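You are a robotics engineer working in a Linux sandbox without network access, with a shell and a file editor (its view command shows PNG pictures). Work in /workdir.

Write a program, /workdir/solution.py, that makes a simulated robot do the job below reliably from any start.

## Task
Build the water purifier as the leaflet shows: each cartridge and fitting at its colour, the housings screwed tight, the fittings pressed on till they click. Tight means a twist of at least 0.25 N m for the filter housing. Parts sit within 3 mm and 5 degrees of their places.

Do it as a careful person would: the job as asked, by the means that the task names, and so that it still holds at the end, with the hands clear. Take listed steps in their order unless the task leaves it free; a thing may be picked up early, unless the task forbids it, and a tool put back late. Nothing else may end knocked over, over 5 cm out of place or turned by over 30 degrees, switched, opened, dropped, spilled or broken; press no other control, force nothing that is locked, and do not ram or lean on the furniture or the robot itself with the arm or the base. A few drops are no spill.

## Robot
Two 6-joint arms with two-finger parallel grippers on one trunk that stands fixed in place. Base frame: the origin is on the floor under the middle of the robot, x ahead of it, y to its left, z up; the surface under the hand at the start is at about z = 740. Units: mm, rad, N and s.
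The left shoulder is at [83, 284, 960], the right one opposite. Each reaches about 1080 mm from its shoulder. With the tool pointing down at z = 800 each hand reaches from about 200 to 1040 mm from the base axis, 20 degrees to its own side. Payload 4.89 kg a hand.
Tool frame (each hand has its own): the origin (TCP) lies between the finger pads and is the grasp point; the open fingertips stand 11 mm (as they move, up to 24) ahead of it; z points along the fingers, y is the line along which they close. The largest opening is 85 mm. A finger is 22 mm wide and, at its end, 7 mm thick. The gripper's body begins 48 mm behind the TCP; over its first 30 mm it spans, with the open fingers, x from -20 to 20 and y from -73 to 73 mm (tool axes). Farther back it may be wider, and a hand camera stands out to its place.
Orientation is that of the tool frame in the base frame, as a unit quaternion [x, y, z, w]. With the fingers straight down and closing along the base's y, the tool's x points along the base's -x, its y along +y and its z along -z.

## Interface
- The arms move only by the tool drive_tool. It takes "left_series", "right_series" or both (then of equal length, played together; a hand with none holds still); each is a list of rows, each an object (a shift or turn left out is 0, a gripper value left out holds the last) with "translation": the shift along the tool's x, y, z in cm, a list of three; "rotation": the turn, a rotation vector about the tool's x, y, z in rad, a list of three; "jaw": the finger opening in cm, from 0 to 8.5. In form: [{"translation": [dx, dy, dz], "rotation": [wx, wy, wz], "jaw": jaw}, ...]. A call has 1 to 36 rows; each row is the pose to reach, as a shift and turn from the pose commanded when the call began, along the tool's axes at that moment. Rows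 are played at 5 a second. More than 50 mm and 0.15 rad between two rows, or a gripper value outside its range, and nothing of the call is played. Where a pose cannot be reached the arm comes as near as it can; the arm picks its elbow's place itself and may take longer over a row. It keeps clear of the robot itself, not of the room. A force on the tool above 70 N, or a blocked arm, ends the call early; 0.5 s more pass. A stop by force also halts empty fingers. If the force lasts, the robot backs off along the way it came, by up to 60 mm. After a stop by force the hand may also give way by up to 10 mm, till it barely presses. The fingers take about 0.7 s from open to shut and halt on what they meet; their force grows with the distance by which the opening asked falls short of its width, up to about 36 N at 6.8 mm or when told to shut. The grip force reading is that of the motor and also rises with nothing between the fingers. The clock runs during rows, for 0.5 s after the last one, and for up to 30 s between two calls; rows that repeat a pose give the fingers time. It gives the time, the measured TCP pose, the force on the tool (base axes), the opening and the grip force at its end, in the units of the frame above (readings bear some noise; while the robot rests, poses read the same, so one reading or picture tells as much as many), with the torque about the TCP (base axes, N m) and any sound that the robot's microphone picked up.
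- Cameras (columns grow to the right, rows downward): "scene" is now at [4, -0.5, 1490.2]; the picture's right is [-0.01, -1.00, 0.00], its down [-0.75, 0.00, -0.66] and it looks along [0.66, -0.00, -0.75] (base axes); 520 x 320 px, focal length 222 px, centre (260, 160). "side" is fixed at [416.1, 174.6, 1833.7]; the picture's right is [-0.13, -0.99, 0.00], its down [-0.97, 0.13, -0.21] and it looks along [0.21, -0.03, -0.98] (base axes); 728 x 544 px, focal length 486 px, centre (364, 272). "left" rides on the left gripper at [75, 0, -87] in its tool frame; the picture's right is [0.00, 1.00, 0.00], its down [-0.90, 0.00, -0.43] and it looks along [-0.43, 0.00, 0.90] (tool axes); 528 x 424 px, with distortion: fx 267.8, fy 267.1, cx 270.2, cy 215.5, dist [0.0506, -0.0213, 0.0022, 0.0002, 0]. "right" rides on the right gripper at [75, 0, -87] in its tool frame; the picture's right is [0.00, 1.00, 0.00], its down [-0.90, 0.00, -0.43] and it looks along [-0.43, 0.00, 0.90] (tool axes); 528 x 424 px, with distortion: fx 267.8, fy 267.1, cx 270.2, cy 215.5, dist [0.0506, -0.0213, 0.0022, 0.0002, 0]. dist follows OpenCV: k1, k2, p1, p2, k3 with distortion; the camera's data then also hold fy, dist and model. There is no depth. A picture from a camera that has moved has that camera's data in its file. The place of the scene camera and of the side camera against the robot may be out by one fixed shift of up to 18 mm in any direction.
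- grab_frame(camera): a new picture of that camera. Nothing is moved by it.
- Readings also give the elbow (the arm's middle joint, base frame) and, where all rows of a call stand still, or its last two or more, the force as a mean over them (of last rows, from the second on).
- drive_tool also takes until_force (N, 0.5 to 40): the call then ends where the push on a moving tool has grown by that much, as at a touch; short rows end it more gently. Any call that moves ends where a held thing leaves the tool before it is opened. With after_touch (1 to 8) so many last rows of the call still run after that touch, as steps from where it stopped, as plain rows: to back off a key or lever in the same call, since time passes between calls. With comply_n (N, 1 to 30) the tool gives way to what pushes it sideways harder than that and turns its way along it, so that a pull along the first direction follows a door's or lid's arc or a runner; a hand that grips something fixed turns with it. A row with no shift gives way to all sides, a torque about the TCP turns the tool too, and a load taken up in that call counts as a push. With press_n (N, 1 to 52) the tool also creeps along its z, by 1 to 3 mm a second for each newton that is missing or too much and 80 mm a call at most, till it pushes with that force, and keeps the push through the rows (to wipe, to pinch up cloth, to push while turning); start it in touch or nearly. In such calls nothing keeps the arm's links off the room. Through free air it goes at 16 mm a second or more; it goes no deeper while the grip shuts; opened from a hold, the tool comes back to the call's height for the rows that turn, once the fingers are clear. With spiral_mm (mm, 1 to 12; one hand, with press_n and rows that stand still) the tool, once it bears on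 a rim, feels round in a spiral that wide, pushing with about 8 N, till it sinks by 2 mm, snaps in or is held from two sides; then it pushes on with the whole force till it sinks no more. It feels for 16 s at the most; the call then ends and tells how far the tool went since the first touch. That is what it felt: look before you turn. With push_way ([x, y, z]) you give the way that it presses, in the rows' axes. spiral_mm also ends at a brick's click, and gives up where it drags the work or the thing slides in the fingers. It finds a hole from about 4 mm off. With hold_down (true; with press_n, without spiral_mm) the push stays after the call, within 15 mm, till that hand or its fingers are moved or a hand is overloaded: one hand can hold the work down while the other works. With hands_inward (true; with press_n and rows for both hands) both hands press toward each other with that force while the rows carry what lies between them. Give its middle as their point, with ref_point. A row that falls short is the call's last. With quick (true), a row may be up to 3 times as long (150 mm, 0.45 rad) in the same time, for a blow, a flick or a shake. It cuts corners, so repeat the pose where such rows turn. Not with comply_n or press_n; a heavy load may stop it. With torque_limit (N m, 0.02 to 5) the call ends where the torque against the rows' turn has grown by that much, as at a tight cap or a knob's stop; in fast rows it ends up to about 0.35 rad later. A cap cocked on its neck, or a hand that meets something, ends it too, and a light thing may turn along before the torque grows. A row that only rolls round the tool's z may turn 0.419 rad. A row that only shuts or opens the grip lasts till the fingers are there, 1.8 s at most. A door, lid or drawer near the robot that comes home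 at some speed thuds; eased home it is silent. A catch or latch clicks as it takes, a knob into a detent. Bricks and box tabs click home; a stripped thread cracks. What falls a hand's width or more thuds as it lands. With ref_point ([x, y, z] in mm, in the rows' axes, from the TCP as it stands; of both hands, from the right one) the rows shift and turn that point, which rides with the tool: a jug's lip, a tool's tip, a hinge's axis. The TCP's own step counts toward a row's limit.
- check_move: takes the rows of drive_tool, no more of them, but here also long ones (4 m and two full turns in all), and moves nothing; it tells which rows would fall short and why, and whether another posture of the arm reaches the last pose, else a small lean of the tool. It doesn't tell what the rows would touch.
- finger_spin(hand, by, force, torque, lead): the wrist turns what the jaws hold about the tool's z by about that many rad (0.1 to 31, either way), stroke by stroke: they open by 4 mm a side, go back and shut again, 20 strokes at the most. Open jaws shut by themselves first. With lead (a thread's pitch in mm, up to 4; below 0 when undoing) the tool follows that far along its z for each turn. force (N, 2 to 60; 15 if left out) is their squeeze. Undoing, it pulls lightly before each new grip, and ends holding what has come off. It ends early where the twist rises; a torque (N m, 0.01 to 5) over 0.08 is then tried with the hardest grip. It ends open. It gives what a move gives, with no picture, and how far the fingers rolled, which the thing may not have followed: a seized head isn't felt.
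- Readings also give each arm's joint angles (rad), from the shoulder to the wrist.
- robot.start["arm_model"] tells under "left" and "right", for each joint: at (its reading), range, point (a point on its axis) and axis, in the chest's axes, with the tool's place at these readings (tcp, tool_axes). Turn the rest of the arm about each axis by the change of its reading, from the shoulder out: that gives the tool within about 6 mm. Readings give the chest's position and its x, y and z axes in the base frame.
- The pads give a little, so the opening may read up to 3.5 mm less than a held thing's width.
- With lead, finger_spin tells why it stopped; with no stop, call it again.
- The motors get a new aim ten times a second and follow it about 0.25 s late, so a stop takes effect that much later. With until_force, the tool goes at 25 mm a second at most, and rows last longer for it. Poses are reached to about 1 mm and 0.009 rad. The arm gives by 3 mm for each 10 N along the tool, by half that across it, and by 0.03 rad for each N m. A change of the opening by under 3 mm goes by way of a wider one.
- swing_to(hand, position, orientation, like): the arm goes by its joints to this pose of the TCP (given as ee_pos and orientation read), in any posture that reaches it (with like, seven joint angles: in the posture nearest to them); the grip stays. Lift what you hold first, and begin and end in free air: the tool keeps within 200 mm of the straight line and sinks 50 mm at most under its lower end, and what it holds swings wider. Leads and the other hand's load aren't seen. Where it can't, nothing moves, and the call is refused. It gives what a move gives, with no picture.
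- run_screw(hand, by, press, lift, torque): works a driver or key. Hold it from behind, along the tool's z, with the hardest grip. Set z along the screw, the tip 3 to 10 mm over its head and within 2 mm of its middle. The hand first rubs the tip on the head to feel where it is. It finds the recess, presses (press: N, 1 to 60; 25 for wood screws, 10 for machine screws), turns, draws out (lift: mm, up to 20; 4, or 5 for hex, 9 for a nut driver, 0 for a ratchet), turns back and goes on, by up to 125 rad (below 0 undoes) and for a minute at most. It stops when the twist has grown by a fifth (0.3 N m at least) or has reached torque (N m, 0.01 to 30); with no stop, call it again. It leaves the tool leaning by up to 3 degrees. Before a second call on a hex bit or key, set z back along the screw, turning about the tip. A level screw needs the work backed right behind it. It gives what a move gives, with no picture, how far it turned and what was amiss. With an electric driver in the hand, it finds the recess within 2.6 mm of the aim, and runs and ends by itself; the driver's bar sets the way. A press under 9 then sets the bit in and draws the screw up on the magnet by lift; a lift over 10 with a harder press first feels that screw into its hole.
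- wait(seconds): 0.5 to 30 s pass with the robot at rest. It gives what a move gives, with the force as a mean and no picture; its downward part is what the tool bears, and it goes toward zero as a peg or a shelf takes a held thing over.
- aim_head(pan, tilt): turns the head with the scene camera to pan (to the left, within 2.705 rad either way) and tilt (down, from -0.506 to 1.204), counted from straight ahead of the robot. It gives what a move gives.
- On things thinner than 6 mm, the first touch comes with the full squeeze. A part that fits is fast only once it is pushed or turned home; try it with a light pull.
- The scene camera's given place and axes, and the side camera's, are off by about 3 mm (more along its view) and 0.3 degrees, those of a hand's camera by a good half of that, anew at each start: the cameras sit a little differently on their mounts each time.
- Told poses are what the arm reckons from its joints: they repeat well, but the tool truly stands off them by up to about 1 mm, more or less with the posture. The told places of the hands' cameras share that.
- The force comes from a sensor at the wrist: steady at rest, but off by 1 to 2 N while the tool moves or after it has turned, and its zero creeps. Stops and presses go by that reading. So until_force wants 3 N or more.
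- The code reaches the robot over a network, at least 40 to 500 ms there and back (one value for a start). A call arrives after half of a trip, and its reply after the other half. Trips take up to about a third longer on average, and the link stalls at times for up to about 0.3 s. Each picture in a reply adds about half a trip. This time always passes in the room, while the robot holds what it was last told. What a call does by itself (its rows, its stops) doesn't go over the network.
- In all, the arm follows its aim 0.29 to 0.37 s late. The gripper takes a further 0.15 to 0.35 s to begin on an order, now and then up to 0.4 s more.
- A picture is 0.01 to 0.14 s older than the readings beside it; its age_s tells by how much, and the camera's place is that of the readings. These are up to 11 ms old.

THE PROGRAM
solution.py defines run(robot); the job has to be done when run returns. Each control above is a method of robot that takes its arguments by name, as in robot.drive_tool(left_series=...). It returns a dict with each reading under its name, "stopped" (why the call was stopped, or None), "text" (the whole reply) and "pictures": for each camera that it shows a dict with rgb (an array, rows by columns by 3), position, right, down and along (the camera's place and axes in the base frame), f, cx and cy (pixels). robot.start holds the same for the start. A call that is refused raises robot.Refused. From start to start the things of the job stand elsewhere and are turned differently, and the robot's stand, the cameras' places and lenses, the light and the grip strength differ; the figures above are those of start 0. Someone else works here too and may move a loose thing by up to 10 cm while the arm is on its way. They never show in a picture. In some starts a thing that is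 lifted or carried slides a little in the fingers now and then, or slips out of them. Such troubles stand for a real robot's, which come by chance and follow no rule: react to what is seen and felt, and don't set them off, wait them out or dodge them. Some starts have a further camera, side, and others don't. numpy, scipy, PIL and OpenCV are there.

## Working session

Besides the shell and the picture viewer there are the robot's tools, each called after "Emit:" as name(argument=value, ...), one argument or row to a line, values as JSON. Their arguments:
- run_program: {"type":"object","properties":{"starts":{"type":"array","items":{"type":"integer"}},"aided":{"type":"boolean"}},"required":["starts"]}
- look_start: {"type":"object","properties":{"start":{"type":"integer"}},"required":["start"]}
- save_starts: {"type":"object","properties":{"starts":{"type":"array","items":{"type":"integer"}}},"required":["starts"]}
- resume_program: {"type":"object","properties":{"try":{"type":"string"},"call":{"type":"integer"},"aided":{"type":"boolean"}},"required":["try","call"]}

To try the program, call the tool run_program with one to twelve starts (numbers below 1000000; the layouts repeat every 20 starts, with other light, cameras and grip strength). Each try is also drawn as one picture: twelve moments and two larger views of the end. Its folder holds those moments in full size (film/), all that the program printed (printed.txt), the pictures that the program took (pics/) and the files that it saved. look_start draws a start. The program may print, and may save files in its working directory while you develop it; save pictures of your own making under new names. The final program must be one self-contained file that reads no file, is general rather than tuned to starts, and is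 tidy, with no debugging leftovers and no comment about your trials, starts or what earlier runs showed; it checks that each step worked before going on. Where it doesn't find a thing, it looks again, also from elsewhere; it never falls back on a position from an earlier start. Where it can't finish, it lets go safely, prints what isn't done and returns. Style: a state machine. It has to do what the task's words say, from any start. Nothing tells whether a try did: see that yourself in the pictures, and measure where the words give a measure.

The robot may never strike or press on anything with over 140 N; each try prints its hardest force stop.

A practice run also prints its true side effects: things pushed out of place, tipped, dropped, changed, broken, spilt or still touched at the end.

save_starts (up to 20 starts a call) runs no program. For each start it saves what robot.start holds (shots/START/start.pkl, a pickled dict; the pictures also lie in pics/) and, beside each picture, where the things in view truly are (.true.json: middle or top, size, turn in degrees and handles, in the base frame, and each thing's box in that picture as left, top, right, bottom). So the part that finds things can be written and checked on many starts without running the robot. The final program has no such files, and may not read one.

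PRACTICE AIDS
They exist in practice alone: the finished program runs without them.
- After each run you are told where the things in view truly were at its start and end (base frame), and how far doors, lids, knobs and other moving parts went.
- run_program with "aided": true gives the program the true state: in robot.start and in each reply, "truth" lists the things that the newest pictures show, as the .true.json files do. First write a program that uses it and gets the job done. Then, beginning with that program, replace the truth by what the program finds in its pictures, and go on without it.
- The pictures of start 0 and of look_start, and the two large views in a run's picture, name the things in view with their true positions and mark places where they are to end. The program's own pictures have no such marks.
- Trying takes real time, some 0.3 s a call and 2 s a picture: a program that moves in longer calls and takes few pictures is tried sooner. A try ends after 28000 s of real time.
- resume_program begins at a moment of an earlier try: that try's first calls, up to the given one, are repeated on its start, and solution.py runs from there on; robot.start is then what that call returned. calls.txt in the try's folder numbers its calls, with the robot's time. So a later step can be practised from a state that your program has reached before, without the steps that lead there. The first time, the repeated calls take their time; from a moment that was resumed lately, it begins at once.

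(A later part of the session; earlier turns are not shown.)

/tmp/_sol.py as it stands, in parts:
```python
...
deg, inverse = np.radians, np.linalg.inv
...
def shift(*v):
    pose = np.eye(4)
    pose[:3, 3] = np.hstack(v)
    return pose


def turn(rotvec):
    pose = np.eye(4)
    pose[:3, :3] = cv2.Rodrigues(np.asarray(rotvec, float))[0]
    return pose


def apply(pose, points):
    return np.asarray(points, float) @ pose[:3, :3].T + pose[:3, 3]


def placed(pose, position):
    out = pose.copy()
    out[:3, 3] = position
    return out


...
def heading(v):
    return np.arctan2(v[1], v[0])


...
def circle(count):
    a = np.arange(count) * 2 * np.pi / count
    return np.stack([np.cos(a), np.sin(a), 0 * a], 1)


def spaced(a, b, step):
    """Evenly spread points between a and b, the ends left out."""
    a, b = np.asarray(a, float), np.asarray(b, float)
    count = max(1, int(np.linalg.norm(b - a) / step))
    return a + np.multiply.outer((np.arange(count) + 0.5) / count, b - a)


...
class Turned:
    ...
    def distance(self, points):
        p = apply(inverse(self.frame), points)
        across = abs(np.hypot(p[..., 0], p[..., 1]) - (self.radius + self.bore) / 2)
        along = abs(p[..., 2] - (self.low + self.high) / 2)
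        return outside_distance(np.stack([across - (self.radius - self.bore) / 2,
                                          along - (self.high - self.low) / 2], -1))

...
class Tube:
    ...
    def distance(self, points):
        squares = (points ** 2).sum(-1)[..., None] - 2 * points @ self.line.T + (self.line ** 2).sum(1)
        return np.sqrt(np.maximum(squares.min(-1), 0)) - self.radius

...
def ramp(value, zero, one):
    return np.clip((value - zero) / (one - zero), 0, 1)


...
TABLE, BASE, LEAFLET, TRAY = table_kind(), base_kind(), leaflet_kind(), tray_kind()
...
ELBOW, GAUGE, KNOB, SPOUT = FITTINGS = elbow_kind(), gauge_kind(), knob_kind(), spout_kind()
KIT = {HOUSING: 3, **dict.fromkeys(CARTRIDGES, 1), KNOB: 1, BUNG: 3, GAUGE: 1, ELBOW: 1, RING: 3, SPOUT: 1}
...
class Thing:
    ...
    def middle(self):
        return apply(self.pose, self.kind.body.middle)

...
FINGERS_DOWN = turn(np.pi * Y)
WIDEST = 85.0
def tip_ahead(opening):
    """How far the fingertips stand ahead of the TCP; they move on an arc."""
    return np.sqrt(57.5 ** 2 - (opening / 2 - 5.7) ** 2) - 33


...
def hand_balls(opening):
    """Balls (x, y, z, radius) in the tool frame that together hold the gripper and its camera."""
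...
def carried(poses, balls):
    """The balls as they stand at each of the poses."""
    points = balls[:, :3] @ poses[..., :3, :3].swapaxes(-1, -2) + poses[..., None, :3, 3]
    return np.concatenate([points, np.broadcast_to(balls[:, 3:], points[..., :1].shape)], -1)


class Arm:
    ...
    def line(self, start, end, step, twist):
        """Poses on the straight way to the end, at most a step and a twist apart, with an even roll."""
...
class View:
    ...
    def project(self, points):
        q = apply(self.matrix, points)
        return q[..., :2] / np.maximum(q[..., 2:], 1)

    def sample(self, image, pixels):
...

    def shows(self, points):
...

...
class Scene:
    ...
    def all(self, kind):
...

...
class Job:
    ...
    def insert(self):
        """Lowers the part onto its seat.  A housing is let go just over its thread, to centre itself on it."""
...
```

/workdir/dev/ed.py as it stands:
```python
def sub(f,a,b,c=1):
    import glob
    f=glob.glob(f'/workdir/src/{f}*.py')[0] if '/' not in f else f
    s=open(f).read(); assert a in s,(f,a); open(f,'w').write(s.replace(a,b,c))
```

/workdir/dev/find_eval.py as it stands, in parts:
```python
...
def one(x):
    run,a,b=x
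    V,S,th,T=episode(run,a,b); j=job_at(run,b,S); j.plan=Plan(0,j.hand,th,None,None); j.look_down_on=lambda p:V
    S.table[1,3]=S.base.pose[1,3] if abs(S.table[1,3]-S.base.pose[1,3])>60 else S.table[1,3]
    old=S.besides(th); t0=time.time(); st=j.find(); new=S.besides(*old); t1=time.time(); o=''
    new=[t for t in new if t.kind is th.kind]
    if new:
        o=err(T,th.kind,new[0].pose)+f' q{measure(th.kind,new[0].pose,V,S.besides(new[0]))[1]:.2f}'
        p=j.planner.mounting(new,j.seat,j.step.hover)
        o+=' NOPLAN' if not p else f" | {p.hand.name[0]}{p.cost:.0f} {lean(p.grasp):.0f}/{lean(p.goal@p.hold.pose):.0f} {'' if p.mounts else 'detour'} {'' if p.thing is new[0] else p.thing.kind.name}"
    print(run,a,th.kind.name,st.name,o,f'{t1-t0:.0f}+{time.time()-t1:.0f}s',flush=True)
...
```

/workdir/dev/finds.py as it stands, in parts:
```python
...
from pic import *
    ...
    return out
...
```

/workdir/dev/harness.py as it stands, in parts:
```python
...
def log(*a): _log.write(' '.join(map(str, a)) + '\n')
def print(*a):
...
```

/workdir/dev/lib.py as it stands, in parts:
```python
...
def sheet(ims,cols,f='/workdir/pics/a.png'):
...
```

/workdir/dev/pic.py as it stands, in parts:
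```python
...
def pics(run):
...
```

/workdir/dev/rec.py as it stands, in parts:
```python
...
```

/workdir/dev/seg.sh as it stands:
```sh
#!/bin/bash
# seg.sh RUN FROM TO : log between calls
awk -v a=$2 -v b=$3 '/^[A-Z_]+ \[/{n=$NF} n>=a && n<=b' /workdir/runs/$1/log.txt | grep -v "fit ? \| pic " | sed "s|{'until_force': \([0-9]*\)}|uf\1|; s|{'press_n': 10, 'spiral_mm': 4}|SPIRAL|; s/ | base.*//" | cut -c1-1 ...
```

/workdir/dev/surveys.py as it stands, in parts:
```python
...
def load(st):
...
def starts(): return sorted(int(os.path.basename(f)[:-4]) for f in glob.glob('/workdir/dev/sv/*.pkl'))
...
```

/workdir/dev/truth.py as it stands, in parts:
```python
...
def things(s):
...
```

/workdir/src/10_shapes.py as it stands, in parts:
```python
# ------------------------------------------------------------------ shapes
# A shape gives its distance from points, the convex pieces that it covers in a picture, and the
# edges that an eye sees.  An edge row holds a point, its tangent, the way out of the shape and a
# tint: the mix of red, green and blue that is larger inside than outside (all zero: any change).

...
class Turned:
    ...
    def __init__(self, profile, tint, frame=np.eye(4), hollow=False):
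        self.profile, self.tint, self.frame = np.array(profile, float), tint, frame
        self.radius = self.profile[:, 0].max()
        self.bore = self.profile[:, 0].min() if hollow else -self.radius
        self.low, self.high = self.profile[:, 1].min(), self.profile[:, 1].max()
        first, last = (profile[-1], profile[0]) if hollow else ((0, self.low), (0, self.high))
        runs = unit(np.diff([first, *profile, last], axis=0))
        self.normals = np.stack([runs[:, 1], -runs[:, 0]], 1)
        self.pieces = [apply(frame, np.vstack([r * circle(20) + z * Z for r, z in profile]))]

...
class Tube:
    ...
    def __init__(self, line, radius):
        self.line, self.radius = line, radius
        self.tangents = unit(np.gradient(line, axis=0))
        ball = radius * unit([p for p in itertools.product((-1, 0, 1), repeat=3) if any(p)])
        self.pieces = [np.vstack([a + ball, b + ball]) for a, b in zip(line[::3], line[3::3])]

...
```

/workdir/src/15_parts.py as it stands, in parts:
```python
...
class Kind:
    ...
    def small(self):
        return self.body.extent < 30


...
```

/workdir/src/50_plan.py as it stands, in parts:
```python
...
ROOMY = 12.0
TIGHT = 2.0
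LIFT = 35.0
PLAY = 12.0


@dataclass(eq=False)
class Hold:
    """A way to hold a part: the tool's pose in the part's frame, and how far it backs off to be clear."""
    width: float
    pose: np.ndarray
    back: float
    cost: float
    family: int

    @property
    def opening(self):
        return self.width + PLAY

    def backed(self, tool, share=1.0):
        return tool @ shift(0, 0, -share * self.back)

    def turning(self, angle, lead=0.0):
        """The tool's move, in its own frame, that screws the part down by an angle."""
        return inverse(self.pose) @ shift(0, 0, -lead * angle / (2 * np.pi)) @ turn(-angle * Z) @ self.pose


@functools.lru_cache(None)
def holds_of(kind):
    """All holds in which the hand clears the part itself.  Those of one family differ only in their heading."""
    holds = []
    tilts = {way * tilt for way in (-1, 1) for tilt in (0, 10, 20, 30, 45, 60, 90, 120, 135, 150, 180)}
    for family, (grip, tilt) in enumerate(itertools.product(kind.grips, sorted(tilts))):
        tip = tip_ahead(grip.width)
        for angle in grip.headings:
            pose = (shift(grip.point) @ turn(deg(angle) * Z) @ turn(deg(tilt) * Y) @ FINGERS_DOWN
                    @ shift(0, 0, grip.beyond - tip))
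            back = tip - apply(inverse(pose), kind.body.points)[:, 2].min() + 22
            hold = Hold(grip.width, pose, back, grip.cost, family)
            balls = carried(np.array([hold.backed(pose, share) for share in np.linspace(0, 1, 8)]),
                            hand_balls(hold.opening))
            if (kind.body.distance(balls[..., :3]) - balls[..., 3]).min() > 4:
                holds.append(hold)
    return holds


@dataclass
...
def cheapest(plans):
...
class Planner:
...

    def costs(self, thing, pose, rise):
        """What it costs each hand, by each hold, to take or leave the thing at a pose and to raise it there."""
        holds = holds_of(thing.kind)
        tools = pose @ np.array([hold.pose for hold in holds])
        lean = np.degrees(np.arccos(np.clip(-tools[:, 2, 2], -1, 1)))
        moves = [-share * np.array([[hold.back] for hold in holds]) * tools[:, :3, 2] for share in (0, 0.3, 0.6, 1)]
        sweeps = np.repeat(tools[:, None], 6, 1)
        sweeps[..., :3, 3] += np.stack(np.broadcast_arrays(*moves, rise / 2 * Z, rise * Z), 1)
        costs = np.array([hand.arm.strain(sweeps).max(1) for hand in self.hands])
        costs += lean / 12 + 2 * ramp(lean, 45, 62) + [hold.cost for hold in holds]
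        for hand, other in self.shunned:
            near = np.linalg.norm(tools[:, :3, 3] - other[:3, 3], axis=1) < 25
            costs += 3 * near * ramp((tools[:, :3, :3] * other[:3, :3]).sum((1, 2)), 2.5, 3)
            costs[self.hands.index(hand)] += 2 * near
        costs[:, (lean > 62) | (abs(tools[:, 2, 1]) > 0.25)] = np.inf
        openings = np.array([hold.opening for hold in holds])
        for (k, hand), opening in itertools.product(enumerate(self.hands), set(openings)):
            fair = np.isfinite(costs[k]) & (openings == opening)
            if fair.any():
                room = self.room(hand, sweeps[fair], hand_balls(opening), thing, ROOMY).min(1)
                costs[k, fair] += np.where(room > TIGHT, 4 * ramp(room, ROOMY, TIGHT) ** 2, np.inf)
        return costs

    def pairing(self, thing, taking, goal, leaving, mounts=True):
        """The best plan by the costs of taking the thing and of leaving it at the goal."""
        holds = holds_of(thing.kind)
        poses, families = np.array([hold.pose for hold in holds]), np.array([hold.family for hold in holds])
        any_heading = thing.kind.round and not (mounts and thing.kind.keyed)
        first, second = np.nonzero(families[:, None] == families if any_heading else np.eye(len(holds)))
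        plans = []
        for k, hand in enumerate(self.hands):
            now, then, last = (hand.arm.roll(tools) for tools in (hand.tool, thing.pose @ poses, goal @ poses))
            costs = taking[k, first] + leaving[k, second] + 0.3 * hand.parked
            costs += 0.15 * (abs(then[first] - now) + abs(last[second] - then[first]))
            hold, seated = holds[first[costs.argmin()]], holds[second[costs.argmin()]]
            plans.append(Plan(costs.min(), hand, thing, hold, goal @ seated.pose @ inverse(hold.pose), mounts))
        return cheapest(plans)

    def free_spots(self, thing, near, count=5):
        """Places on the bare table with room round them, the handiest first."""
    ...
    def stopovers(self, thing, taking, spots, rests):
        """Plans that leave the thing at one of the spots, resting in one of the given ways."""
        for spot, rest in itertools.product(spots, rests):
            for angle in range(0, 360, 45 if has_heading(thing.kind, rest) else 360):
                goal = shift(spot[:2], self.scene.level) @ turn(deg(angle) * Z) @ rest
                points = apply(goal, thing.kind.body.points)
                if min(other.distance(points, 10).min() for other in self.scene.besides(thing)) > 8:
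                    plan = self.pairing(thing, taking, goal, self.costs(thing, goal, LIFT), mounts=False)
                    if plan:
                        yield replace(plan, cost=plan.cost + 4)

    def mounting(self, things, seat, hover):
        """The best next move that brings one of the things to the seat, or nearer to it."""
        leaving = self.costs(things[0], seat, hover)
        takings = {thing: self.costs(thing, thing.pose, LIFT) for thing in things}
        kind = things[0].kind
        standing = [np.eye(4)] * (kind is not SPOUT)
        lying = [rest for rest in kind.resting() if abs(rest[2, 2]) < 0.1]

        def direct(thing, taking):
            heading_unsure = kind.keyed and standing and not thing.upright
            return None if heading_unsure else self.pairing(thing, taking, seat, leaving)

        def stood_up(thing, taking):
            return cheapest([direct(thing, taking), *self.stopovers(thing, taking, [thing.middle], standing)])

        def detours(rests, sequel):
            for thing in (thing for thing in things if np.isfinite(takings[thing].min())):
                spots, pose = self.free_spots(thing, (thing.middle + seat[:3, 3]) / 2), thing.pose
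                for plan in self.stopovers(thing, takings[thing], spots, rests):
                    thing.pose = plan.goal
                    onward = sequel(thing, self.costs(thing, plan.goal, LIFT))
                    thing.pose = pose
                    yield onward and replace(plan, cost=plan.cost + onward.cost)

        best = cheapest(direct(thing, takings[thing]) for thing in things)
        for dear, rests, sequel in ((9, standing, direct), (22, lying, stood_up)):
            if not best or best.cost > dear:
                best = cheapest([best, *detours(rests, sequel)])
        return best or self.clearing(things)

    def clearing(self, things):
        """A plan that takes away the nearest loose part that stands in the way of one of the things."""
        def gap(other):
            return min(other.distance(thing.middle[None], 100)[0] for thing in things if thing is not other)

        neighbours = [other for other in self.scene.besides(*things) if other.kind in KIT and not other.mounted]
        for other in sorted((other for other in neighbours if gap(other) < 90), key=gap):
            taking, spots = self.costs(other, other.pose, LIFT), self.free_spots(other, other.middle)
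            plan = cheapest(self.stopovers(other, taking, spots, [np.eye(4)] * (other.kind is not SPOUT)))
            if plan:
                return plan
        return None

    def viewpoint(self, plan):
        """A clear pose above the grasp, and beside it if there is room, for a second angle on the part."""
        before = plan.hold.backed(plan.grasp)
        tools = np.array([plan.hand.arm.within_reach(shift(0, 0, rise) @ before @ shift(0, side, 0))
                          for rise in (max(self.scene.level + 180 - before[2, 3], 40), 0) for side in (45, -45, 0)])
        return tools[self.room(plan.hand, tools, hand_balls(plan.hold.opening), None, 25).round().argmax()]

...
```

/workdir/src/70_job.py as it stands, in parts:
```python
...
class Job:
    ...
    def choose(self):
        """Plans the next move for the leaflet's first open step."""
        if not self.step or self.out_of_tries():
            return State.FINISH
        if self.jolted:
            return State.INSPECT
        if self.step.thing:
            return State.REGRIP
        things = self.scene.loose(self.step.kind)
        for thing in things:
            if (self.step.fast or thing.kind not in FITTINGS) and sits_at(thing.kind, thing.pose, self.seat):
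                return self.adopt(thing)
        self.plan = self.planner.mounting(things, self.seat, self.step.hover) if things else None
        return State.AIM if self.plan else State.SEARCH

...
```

```bash
cd /workdir/dev; export OMP_NUM_THREADS=1; python - <<'E'
from ed import sub
sub('15','return self.body.extent < 30','return bool(self.body.extent < 30)')
sub('10','''        self.pieces = [apply(frame, np.vstack([r * circle(20)''','''        heights = spaced(self.low * Z, self.high * Z, 18)
        self.core = apply(frame, np.vstack([heights + (self.radius + self.bore) / 2 * out for out in circle(1 + 7 * hollow)]))
        self.pieces = [apply(frame, np.vstack([r * circle(20)''')
sub('10','self.line, self.radius = line, radius','self.line, self.radius, self.core = line, radius, line[3::6]')
sub('10','''# A shape gives its distance from points, the convex pieces that it covers in a picture, and the
# edges that an eye sees.  An edge row holds a point, its tangent, the way out of the shape and a
# tint: the mix of red, green and blue that is larger inside than outside (all zero: any change).''','''# A shape gives its distance from points, some points of its core, the convex pieces that it covers in a
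# picture, and the edges that an eye sees.  An edge row holds a point, its tangent, the way out of the shape
# and a tint: the mix of red, green and blue that is larger inside than outside (all zero: any change).''')
f='/workdir/src/50_plan.py'; s=open(f).read()
a=s.index('PLAY = 12.0'); b=s.index('@dataclass\nclass Plan')
s=s[:a]+'''

@dataclass(eq=False)
class Hold:
    """A way to hold a part: the tool's pose in the part's frame, and how far it backs off to be clear.
    Holds of one family differ only in their heading.  A makeshift hold serves only to move a part aside."""
    width: float
    pose: np.ndarray
    cost: float
    family: int
    makeshift: bool = False
    back: float = 0.0

    @property
    def opening(self):
        return self.width + (6 if self.makeshift else 12)

    def backed(self, tool, share=1.0):
        return tool @ shift(0, 0, -share * self.back)

    def turning(self, angle, lead=0.0):
        """The tool's move, in its own frame, that screws the part down by an angle."""
        return inverse(self.pose) @ shift(0, 0, -lead * angle / (2 * np.pi)) @ turn(-angle * Z) @ self.pose


def clear_holds(body, holds, gap):
    """Those of the holds in which the hand clears the part itself."""
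    for hold in holds:
        hold.back = tip_ahead(hold.width) - apply(inverse(hold.pose), body.points)[:, 2].min() + 22
        way = np.array([hold.backed(hold.pose, share) for share in np.linspace(0, 1, 8)])
        balls = carried(way, hand_balls(hold.opening))
        if (body.distance(balls[..., :3]) - balls[..., 3]).min() > gap:
            yield hold


@functools.lru_cache(None)
def proper_holds(kind):
    holds, tilts = [], {way * tilt for way in (-1, 1) for tilt in (0, 10, 20, 30, 45, 60, 90, 120, 135, 150, 180)}
    for family, (grip, tilt) in enumerate(itertools.product(kind.grips, sorted(tilts))):
        leaning = turn(deg(tilt) * Y) @ FINGERS_DOWN @ shift(0, 0, grip.beyond - tip_ahead(grip.width))
        holds += [Hold(grip.width, shift(grip.point) @ turn(deg(angle) * Z) @ leaning, grip.cost, family)
                  for angle in grip.headings]
    return list(clear_holds(kind.body, holds, 4))


def makeshift_holds(thing):
    """Pinches from above with the fingertips, across any of a part's solids and at any heading."""
    body, across, holds = thing.kind.body, np.arange(-40, 41), []
    between = np.array([[(x, y, z) for y in across] for x in (-11, -5, 0, 5, 11) for z in (0, -6, -14)])
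    cores = np.vstack([solid.core for solid in body.solids])
    for point, angle, tilt in itertools.product(cores, range(0, 360, 15), (-25, 0, 25)):
        pose = placed(inverse(thing.pose) @ turn(deg(angle) * Z) @ turn(deg(tilt) * Y) @ FINGERS_DOWN, point)
        air = across[body.distance(apply(pose, between)).min(0) > 0]
        low, high = air[air < 0].max(initial=-WIDEST), air[air > 0].min(initial=WIDEST)
        width = float(high - low - 1)
        if width < 70:
            pose = pose @ shift(0, (low + high) / 2, 1.5 - tip_ahead(width))
            holds.append(Hold(width, pose, width / 5 + np.linalg.norm(point - body.middle) / 20, len(holds), True))
    return list(clear_holds(body, holds, 1.5))


@dataclass
class Options:
    """What it costs each hand, by each of the holds, to take or leave a thing somewhere."""
    holds: list
    costs: np.ndarray


'''+s[b:]
open(f,'w').write(s)
sub('50','''    def costs(self, thing, pose, rise):
        """What it costs each hand, by each hold, to take or leave the thing at a pose and to raise it there."""
        holds = holds_of(thing.kind)
''','''    def options(self, thing, pose, holds, rise=LIFT):
        """The options to take or leave the thing at a pose, and to raise it there."""
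''')
sub('50','''                costs[k, fair] += np.where(room > TIGHT, 4 * ramp(room, ROOMY, TIGHT) ** 2, np.inf)
        return costs
''','''                least = 0.1 if holds[0].makeshift else TIGHT
                costs[k, fair] += np.where(room > least, 4 * ramp(room, ROOMY, least) ** 2, np.inf)
        return Options(holds, costs)
''')
sub('50','''by the costs of taking the thing and of leaving it at the goal."""
        holds = holds_of(thing.kind)''','''by the options to take the thing and to leave it at the goal."""
        holds = taking.holds''')
sub('50','taking[k, first] + leaving[k, second]','taking.costs[k, first] + leaving.costs[k, second]')
sub('50','self.costs(thing, goal, LIFT), mounts=False)','self.options(thing, goal, taking.holds), mounts=False)')
sub('50','''        for spot, rest in itertools.product(spots, rests):''','''        for spot, rest in itertools.product(spots, rests) if np.isfinite(taking.costs.min()) else ():''')
sub('50','''        leaving = self.costs(things[0], seat, hover)
        takings = {thing: self.costs(thing, thing.pose, LIFT) for thing in things}
        kind = things[0].kind
''','''        kind, holds = things[0].kind, proper_holds(things[0].kind)
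        leaving = self.options(things[0], seat, holds, hover)
        takings = {thing: self.options(thing, thing.pose, holds) for thing in things}
''')
sub('50','for thing in (thing for thing in things if np.isfinite(takings[thing].min())):','for thing in things:')
sub('50','self.costs(thing, plan.goal, LIFT))','self.options(thing, plan.goal, holds))')
s=open(f).read()
a=s.index('        return best or self.clearing(things)'); b=s.index('    def viewpoint')
s=s[:a]+'''        return best or self.clearing(things)

    def removal(self, thing):
        """A plan that takes a part to a free spot: standing if it can, else as it lies."""
        spots = list(self.free_spots(thing, thing.middle, 3))
        as_it_lies = shift(-thing.middle[:2], -thing.bottom) @ thing.pose
        standing = [np.eye(4)] * (thing.kind is not SPOUT)
        return (cheapest(self.stopovers(thing, self.options(thing, thing.pose, proper_holds(thing.kind)), spots, standing))
                or cheapest(self.stopovers(thing, self.options(thing, thing.pose, makeshift_holds(thing)), spots, [as_it_lies])))

    def clearing(self, things):
        """A plan that takes one of the things out of a cramped place, or else a loose part that is in the way."""
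        def gap(other):
            return min(other.distance(thing.middle[None], 100)[0] * (other is not thing) for thing in things)

        loose = [other for kind in KIT for other in self.scene.loose(kind) if gap(other) < 90]
        return next(filter(None, map(self.removal, sorted(loose, key=gap))), None)

'''+s[b:]
s=s.replace('holds_of(thing.kind)','proper_holds(thing.kind)')
open(f,'w').write(s)
sub('15','''    @property
    def upright(self):''','''    @property
    def bottom(self):
        return (self.kind.body.points @ self.pose[2, :3]).min() + self.pose[2, 3]

    @property
    def upright(self):''')
sub('/workdir/dev/find_eval.py',"{'' if p.mounts else 'detour'}","{'' if p.mounts else 'detour'} {'PINCH%d'%p.hold.width*p.hold.makeshift}")
E
grep -n "holds_of\|\.costs(\|PLAY" ../src/*.py; python find_eval.py 018 019 020; python sv_eval.py
```

```text
018_start31 207 filter housing CHOOSE [675. 377. 802.] e1 t0/0 q0.68 | l0 0/0    1+0s
019_start43 162 filter housing CHOOSE [736. 131. 802.] e1 t0/0 q0.69 | l0 0/0    1+0s
019_start44 147 top bung CHOOSE [596. 386. 754.] e1 t56/56 q0.87 | l10 56/0    1+3s
018_start31 323 pressure gauge CHOOSE [ 723. -145.  759.] e1 t0/0 q0.74 | l1 0/0    9+1s
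019_start44 166 top bung CHOOSE [628.  64. 874.] e9 t8/64 q0.75 | l8 8/0    2+0s
019_start47 255 filter housing CHOOSE [908. 146. 798.] e1 t0/0 q0.65 | l1 0/0    1+0s
019_start45 164 filter housing CHOOSE [688. 240. 802.] e1 t0/0 q0.69 | l0 0/0    2+0s
019_start52 55 sealing ring CHOOSE [733.  30. 774.] e1 t0/0 q0.86 | r7 0/0    1+0s
019_start57 207 filter housing CHOOSE [587. 181. 802.] e2 t0/0 q0.55 | r0 0/0    2+0s
019_start52 209 top bung CHOOSE [577. -77. 750.] e1 t0/0 q0.92 | r4 0/0    2+1s
020_start61 41 sealing ring CHOOSE [577. 290. 746.] e4 t0/9 q0.75 | l3 0/0    1+0s
020_start61 53 sealing ring CHOOSE [578. 289. 746.] e4 t0/9 q0.70 | l4 0/0    1+0s
020_start61 93 sealing ring CHOOSE [584. 265. 746.] e1 t0/0 q0.96 | l4 0/0    1+0s
020_start61 79 sealing ring CHOOSE [578. 290. 751.] e1 t10/9 q0.88 | l4 10/0    1+0s
020_start61 125 sediment cartridge CHOOSE [ 696. -245.  789.] e2 t0/0 q0.85 | r0 0/0    1+0s
020_start61 342 filter housing CHOOSE [922. 499. 769.] e1 t90/90 q0.76 | l13 0/0 detour   2+2s
020_start61 419 tap knob CHOOSE [489.  23. 753.] e1 t71/90 q0.76 | l6 41/30    5+0s
020_start61 468 spout CHOOSE [ 564. -155.  751.] t90 q0.50 | r11 30/60    7+0s
020_start61 505 spout CHOOSE [591. 102. 791.] t90 q0.48 | l11 0/0 detour PINCH9  6+5s
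020_start61 513 spout CHOOSE [594.  94. 779.] t90 q0.44 | l11 0/0 detour PINCH8  7+4s
020_start61 519 spout CHOOSE [594.  94. 779.] t90 q0.45 | l11 0/0 detour PINCH8  7+6s
020_start61 527 spout CHOOSE [591. 101. 791.] t90 q0.49 | l11 0/0 detour PINCH9  8+4s
020_start61 533 spout CHOOSE [594.  93. 779.] t90 q0.48 | l11 0/0 detour PINCH7  8+4s
020_start61 541 spout CHOOSE [677. 151. 858.] t6 q0.46 | l12 0/0 detour PINCH8  7+4s
020_start61 555 spout CHOOSE [586.  88. 791.] t90 q0.60 | r11 45/45    8+0s
020_start61 549 spout CHOOSE [594.  94. 779.] t90 q0.46 | l11 0/0 detour PINCH8  7+4s
020_start62 26 sealing ring CHOOSE [631. 139. 754.] e1 t0/0 q0.73 | r4 0/0    1+0s
020_start63 91 carbon cartridge CHOOSE [ 785. -340.  789.] e1 t0/0 q0.91 | r0 0/0    1+0s
020_start63 174 top bung CHOOSE [727. -77. 784.] e1 t90/90 q0.77 | r16 0/0 detour PINCH25  2+2s
020_start64 42 sealing ring CHOOSE [543. 180. 742.] e7 t0/166 q0.72 | r5 0/0    1+0s
020_start64 112 carbon cartridge CHOOSE [519.  65. 792.] e1 t90/90 q0.71 | r22 0/0 detour PINCH39  3+1s
020_start61 561 spout CHOOSE [673. 156. 849.] t8 q0.55 | l12 0/0 detour PINCH8  9+4s
020_start64 285 filter housing CHOOSE [520. 299. 802.] e1 t0/0 q0.70 | l0 0/0    2+0s
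020_start64 346 filter housing CHOOSE [813. 430. 769.] e1 t90/90 q0.73 | l12 0/0 detour   3+2s
020_start64 488 pressure gauge CHOOSE [ 468. -104.  759.] e1 t0/0 q0.90 | r1 0/0    13+0s
020_start65 42 sealing ring CHOOSE [538.  88. 751.] e1 t22/22 q0.94 | r5 22/0    1+0s
020_start65 111 carbon cartridge CHOOSE [568. -79. 817.] e1 t0/0 q0.88 | r0 0/0    1+0s
020_start65 207 filter housing CHOOSE [620. 114. 773.] e5 t80/82 q0.61 | l8 35/45    4+0s
020_start65 390 pressure gauge CHOOSE [ 835. -298.  755.] e2 t180/180 q0.71 | r24 45/45 detour   3+3s
020_start64 538 inlet elbow CHOOSE [ 440. -107.  753.] e1 t90/90 q0.83 | l21 0/0 detour PINCH40  19+3s
020_start66 90 carbon cartridge CHOOSE [ 792. -231.  780.] e3 t63/63 q0.91 | r6 43/20    2+0s
020_start68 26 sealing ring CHOOSE [645.  33. 756.] e1 t21/21 q0.63 | r7 21/0    1+0s
020_start68 64 sealing ring CHOOSE [660.  -5. 752.] e1 t23/157 q0.89 | r9 23/0    1+0s
020_start69 77 sediment cartridge CHOOSE [ 862. -479.  760.] e1 t90/90 q0.93 | r13 30/60    1+1s
020_start65 454 spout CHOOSE [ 647. -184.  751.] t90 q0.52 | l11 0/0 detour PINCH9  7+3s
020_start69 154 top bung CHOOSE [690. 156. 756.] e1 t90/90 q0.78 | l16 0/0 detour PINCH25  2+3s
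020_start69 313 filter housing CHOOSE [553. 140. 773.] e7 t90/88 q0.44 | l8 45/45    4+0s
020_start69 339 filter housing CHOOSE [534. -27. 837.] e2 t10/9 q0.59 | l1 10/0    5+0s
020_start69 368 filter housing CHOOSE [532. -26. 837.] e1 t9/9 q0.56 | r1 9/0    4+0s
22 19s
21 21s
27 16s spout [ 602.94 -441.26  744.66] [ 598.56 -440.8   744.  ] 0.07
26 18s
31 19s
28 19s spout [ 753.71 -490.53  744.66] [ 748.35 -490.03  744.  ] 0.08
33 16s
34 17s top bung[364. 288. 750.] e1 t0/9
38 18s
39 20s
43 18s
44 16s
47 18s inlet elbow[ 525. -582.  761.] e7 t7/0
45 21s
49 17s
50 18s spout [ 638.   -511.04  744.66] [ 634.2  -509.21  744.  ] 0.09
51 18s
52 20s
55 16s
56 17s
57 16s
60 16s
61 13s
62 15s
63 14s
64 13s
65 15s
66 19s
68 16s
69 16s
```

```bash
cd /workdir/dev; export OMP_NUM_THREADS=1; python - <<'E'
import re,glob,sys,collections,numpy as np
D=collections.defaultdict(list)
for f in sorted(sum((glob.glob(f'/workdir/runs/{a}*/log.txt') for a in ('018','019','020')),[])):
    for b in re.split(r'\n(?=[A-Z_]+ \[)',open(f).read()):
        m=re.match(r'([A-Z_]+) \[(.*?)\] call (\d+)',b)
        if not m or m[1]!='AIM': continue
        parts=b.split(' pic ')
        if len(parts)<3: continue
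        fits=re.findall(r'      fit (\w[\w ]*?) v2 w(\d) (.*) q([\d.]+)',parts[2])
        lv=[float(x[3]) for x in fits if int(x[1])<4]; al=[x for x in fits if int(x[1])>4]
        if lv and al: D[fits[0][0]].append((round(float(al[0][3])-max(lv),2),f.split('/')[-2][2:].replace('_start','/')+':'+m[3]))
for k in D: print(k,len(D[k]),np.median([d for d,_ in D[k]]),sorted(D[k],reverse=True)[:9])
E
```

```text
sealing ring 89 0.01 [(0.38, '0/65:48'), (0.27, '0/61:43'), (0.2, '0/64:131'), (0.04, '9/57:30'), (0.03, '9/57:12'), (0.03, '9/51:12'), (0.03, '8/34:45'), (0.03, '8/27:12'), (0.03, '8/26:45')]
sediment cartridge 4 0.07 [(0.12, '0/61:127'), (0.08, '9/60:60'), (0.06, '0/61:111'), (0.04, '8/21:61')]
top bung 19 0.05 [(0.24, '8/34:157'), (0.14, '8/27:138'), (0.13, '9/51:143'), (0.13, '8/31:143'), (0.13, '0/63:144'), (0.1, '8/38:157'), (0.1, '0/69:186'), (0.1, '0/69:125'), (0.09, '9/44:149')]
filter housing 83 0.01 [(0.28, '0/69:322'), (0.27, '0/61:359'), (0.12, '0/65:316'), (0.12, '0/64:396'), (0.1, '0/61:344'), (0.06, '0/64:410'), (0.05, '8/34:284'), (0.04, '9/50:242'), (0.04, '9/49:239')]
tap knob 13 0.03 [(0.18, '8/34:323'), (0.07, '9/50:283'), (0.07, '8/21:276'), (0.07, '0/65:358'), (0.05, '0/61:405'), (0.04, '8/21:291'), (0.03, '9/56:282'), (0.03, '9/55:280'), (0.03, '9/49:278')]
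pressure gauge 21 0.01 [(0.06, '0/65:407'), (0.06, '0/65:375'), (0.04, '9/45:327'), (0.04, '0/65:423'), (0.03, '8/31:315'), (0.02, '9/60:300'), (0.02, '9/56:298'), (0.02, '9/55:297'), (0.02, '9/51:302')]
spout 28 0.07 [(0.31, '9/47:338'), (0.23, '9/57:366'), (0.23, '8/27:490'), (0.14, '9/52:391'), (0.13, '9/45:342'), (0.11, '8/31:342'), (0.11, '8/21:323'), (0.1, '9/55:314'), (0.09, '9/57:330')]
inlet elbow 9 0.02 [(0.08, '8/21:340'), (0.06, '9/50:334'), (0.04, '8/33:332'), (0.04, '8/27:507'), (0.02, '9/47:355'), (0.01, '9/60:333'), (0.01, '9/57:384'), (0.01, '9/49:328'), (0.0, '9/55:331')]
carbon cartridge 3 0.01 [(0.03, '9/47:76'), (0.01, '9/52:124'), (0.0, '9/49:81')]
membrane cartridge 1 0.03 [(0.03, '0/65:133')]
```

```bash
cd /workdir/dev; export OMP_NUM_THREADS=1; ./seg.sh 020_start61 70 91 | cut -c1-150; python pic.py 020_start61 $(python -c "
from pic import *
print(*[n for n,s in pics('020_start61') if 70<n<88 and s=='aim'])")
```

```text
CHOOSE [sealing ring] call 70
    plan left sealing ring at [577.9 289.7 750.7] cost 4.3 w59 lean 10/0 mount [648.4 -46.9 772. ] cpu 0.2
AIM [sealing ring] call 70
  71 t131 l 10  p[551.9 327.1 920.9] r0.64 F[ 0.5 -1.5 -1.5] Tz-0.07 w70.8 g0  
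      fit sealing ring v1 w2 d[-0. -0.  0.] r[-0. -0.  0.] q0.86
      fit sealing ring v1 w2 d[0. 0. 0.] r[-0. -0.  0.] q0.86
      fit sealing ring v1 w2 d[0. 0. 0.] r[-0. -0.  0.] q0.87
  73 t133 l 4  p[583.5 293.4 793.9] r0.72 F[ 0.3 -0.9 -1.4] Tz-0.04 w70.8 g0  
      fit sealing ring v2 w2 d[-0.  0.  0.] r[-0. -0.  0.] q0.80
      fit sealing ring v2 w2 d[ 0. -0.  0.] r[-0. -0.  0.] q0.80
      fit sealing ring v2 w5 d[ 0.1  0.1 -0.7] r[ 0.4 -0.8  0. ] q0.80
      fit sealing ring v1 w2 d[0.2 0.  0. ] r[-0. -0.  0.] q0.81
    => ERR[-0.2 -0.5  0.7] tilt 10/9
GRASP [sealing ring] call 74
  75 t137 l 12 uf6 p[580.5 291.4 769.4] r0.72 F[-0.7  0.7  1.4] Tz0.01 w71.1 g1 STOP touch 
PRINT grasp: the fingers met something
RECOVER [sealing ring] call 75
  76 t139 l wait {'seconds': 1} p[580.5 291.5 769.5] r0.72 F[-0.7  0.3  1.2] Tz0.0 w71.1 g1  
  77 t140 l 4  p[583.8 294.7 795.5] r0.72 F[-0.6  0.2  0. ] Tz0.0 w70.8 g0  
    => ERR[-0.2 -0.5  0.7] tilt 10/9
FIND [sealing ring] call 77
  78 t142 l 7  p[ 622.7  359.5 1020.2] r-0.13 F[-0.6  1.4  2. ] Tz-0.02 w70.8 g0  
  80 t144 l 5  p[ 577.1  219.1 1019.2] r0.13 F[0.  1.7 2.1] Tz0.0 w70.8 g0  
      fit sealing ring v2 w2 d[-0. -0.  0.] r[-0. -0.  0.] q0.88
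      fit sealing ring v2 w2 d[-0.  0.  0.] r[-0. -0.  0.] q0.88
      fit sealing ring v1 w2 d[-0.2  0.2  0. ] r[-0. -0.  0.] q0.92
    => ERR[ 0.  -0.3  0.7] tilt 10/9
CHOOSE [sealing ring] call 81
    plan left sealing ring at [578.  289.7 750.7] cost 6.3 w59 lean 10/0 mount [648.3 -47.3 772. ] cpu 0.3
AIM [sealing ring] call 81
  82 t148 l 5  p[583.1 339.6 915.7] r-0.15 F[-0.1  1.5  2.7] Tz0.04 w70.8 g0  
      fit sealing ring v1 w2 d[ 0. -0.  0.] r[-0. -0.  0.] q0.87
      fit sealing ring v1 w2 d[-0. -0.  0.] r[-0. -0.  0.] q0.86
      fit sealing ring v1 w2 d[-0.  0.  0.] r[-0. -0.  0.] q0.87
  84 t149 l 4  p[584.  294.8 793.3] r-0.07 F[-0.2  1.6  2.2] Tz0.04 w70.8 g0  
      fit sealing ring v2 w2 d[0. 0. 0.] r[-0. -0.  0.] q0.87
      fit sealing ring v2 w2 d[-0. -0.  0.] r[-0. -0.  0.] q0.87
      fit sealing ring v1 w2 d[0.1 0.  0. ] r[-0. -0.  0.] q0.88
    => ERR[ 0.  -0.2  0.7] tilt 10/9
GRASP [sealing ring] call 85
  86 t153 l 12 uf6 p[580.1 291.2 766.3] r-0.06 F[-0.5  0.1  0.3] Tz0.02 w70.8 g0  
  87 t155 l 1 jaw0  p[581.1 293.3 769.5] r-0.05 F[-1.3  7.3  8.8] Tz0.05 w5.7 g18  
  88 t158 l 1 jaw71  p[580.9 293.4 769.1] r-0.05 F[-0.2 -0.2 -1. ] Tz-0.01 w71.7 g0  
  89 t159 l 3  p[583.9 294.1 793.2] r-0.06 F[-0.9 -0.8 -0.4] Tz-0.01 w71.7 g0  
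PRINT grasp: the fingers did not get the sealing ring
RECOVER [sealing ring] call 89
  90 t161 l wait {'seconds': 1} p[583.8 294.1 793. ] r-0.06 F[-0.9 -0.2 -0.5] Tz-0.01 w71.7 g0  
  91 t162 l 4  p[587.6 297.5 819.2] r-0.07 F[-0.3 -0.4 -0.8] Tz-0.02 w71.7 g0  
    => ERR[-5.8 27.8  8.7] tilt 9/0
FIND [sealing ring] call 91
  92 t164 l 6  p[ 624.3  361.2 1020.2] r-0.14 F[ 0.1 -0.7 -0.7] Tz-0.02 w71.7 g0  
  94 t166 l 5  p[ 578.9  222.1 1019.3] r0.13 F[ 0.1 -0.1 -0.5] Tz-0.01 w71.7 g0  
      fit sealing ring v2 w2 d[-1.   0.3  0. ] r[0. 0. 0.] q0.05
      fit sealing ring v2 w2 d[-2.5 -3.8  0. ] r[0. 0. 0.] q0.05
      fit sealing ring v2 w5 d[-1.3 -2.9 -1.2] r[-3.   8.5 -0.5] q0.05
      fit sealing ring v1 w2 d[-0.  -0.3  0. ] r[0. 0. 0.] q0.06
    => ERR[-5.8 27.8  8.7] tilt 9/0
```

View /workdir/pics/a.png

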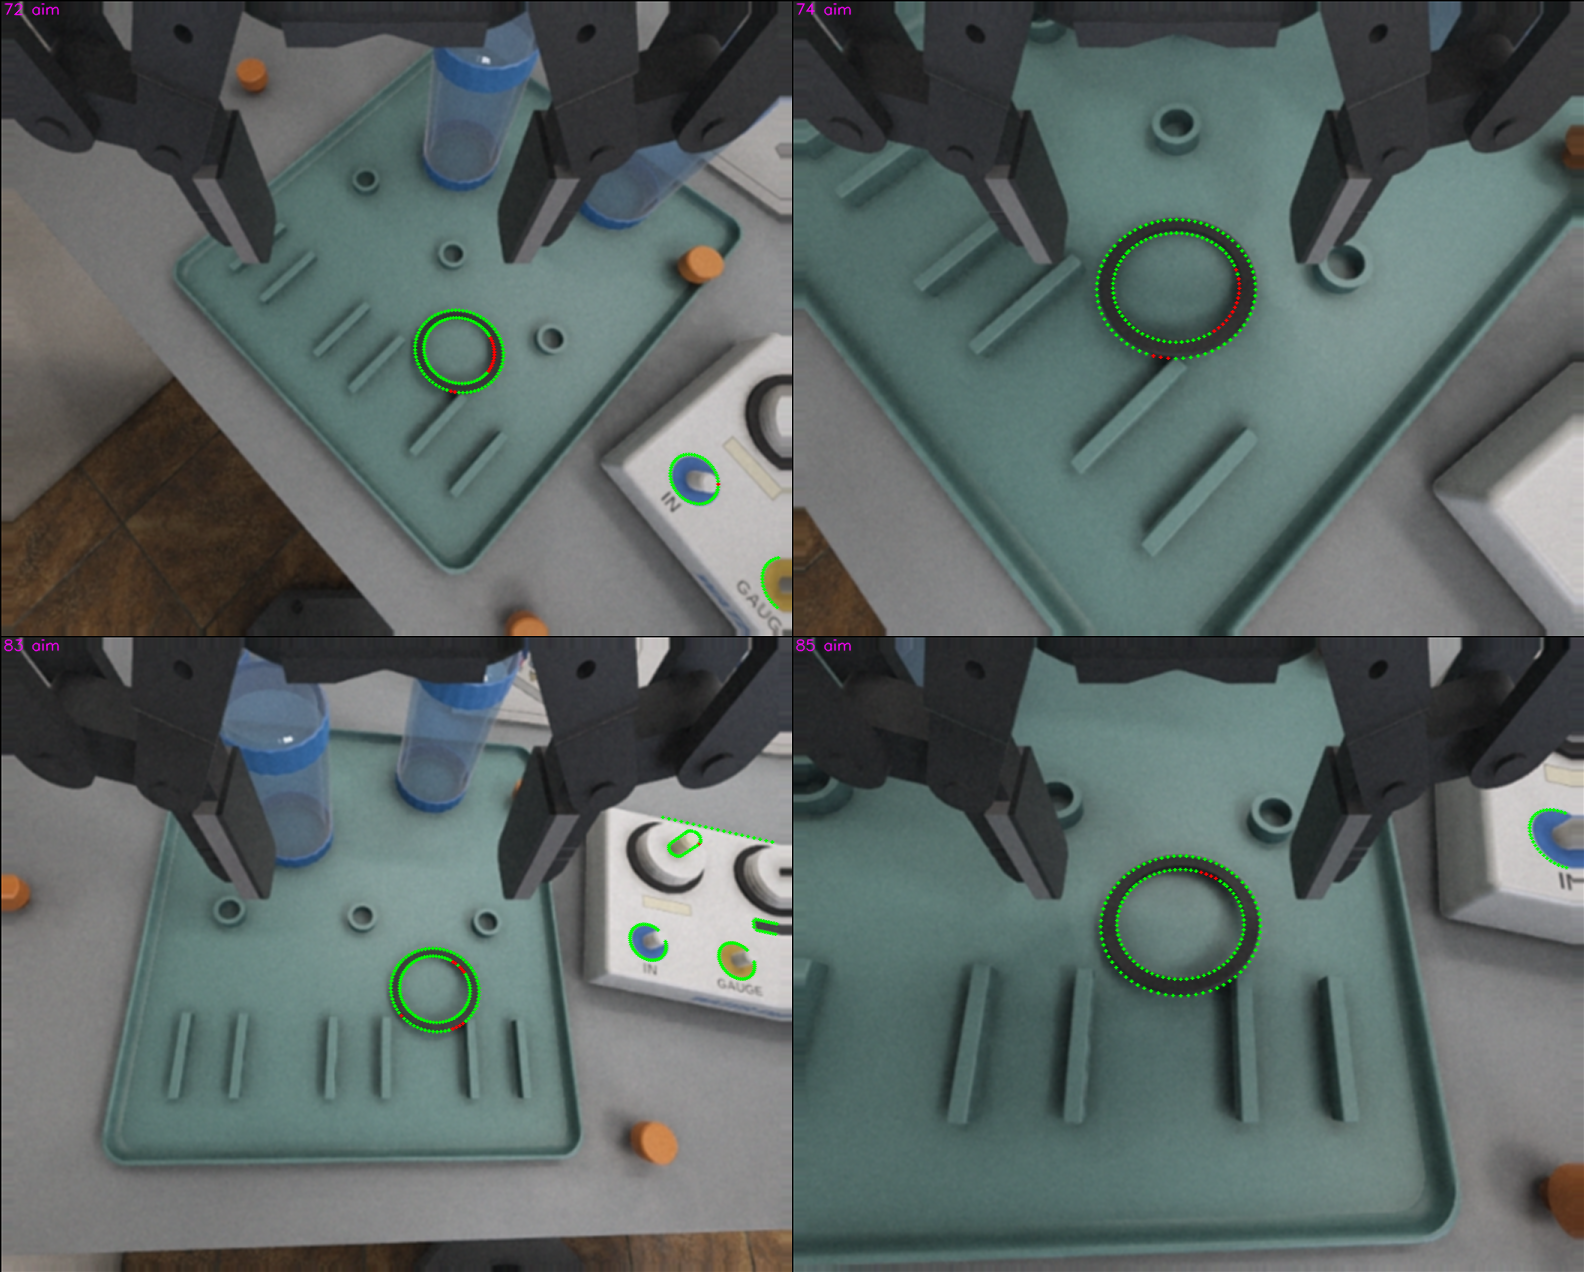

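```bash
cd /workdir/dev; export OMP_NUM_THREADS=1; cat > /tmp/a.py <<'E'
import sys; sys.path.insert(0,'/workdir/dev')
from surveys import *
acc=[[],[]]
g=np.mgrid[-170:170:0.5,-155:155:0.5,12.7:13].reshape(3,680,620).transpose(1,2,0)
for st in starts():
    V,S,T=load(st); tr=sorted(S.all(TRAY),key=lambda t:-t.pose[1,3])
    print(st,[round(np.degrees(heading(t.pose[:,0]))) for t in tr],end='; ')
    for i,t in enumerate(tr):
        P=apply(t.pose,g); v=min(V,key=lambda v:np.linalg.norm(v.eye-t.pose[:3,3])-400*v.shows(P[::20,::20]).mean())
        im=v.sample(v.rgb,v.project(P)); im[~v.shows(P)]=np.nan; acc[i].append(im)
ims=[]
for a in acc:
    im=(np.nanmedian(a,0)[::-1,::-1,::-1]*220).clip(0,255).astype(np.uint8).copy()
    for x in range(-150,151,50):
        cv2.line(im,(310-2*x,0),(310-2*x,12),(0,0,255)); cv2.line(im,(0,340-2*x),(12,340-2*x),(0,0,255))
    ims.append(im)
sheet(ims,2)
E
python /tmp/a.py
```

```text
21 [0, 0]; 22 [0, 0]; 26 [-2, 0]; 27 [0, 0]; 28 [0, 0]; 31 [0, 0]; 33 [1, 0]; 34 [0, 0]; 38 [0, -2]; 39 [0, 0]; 43 [1, 0]; 44 [0, -1]; 45 [0, 4]; 47 [0, 0]; 49 [3, 3]; 50 [1, -2]; 51 [0, 0]; 52 [5, 0]; 55 [-1, 0]; 56 [-3, 1]; 57 [0, 0]; 60 [0, 0]; 61 [0, 0]; 62 [0, 0]; 63 [1, 0]; 64 [0, -1]; 65 [0, 4]; 66 [-2, 0]; 68 [-1, 0]; 69 [3, 3]; 
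```

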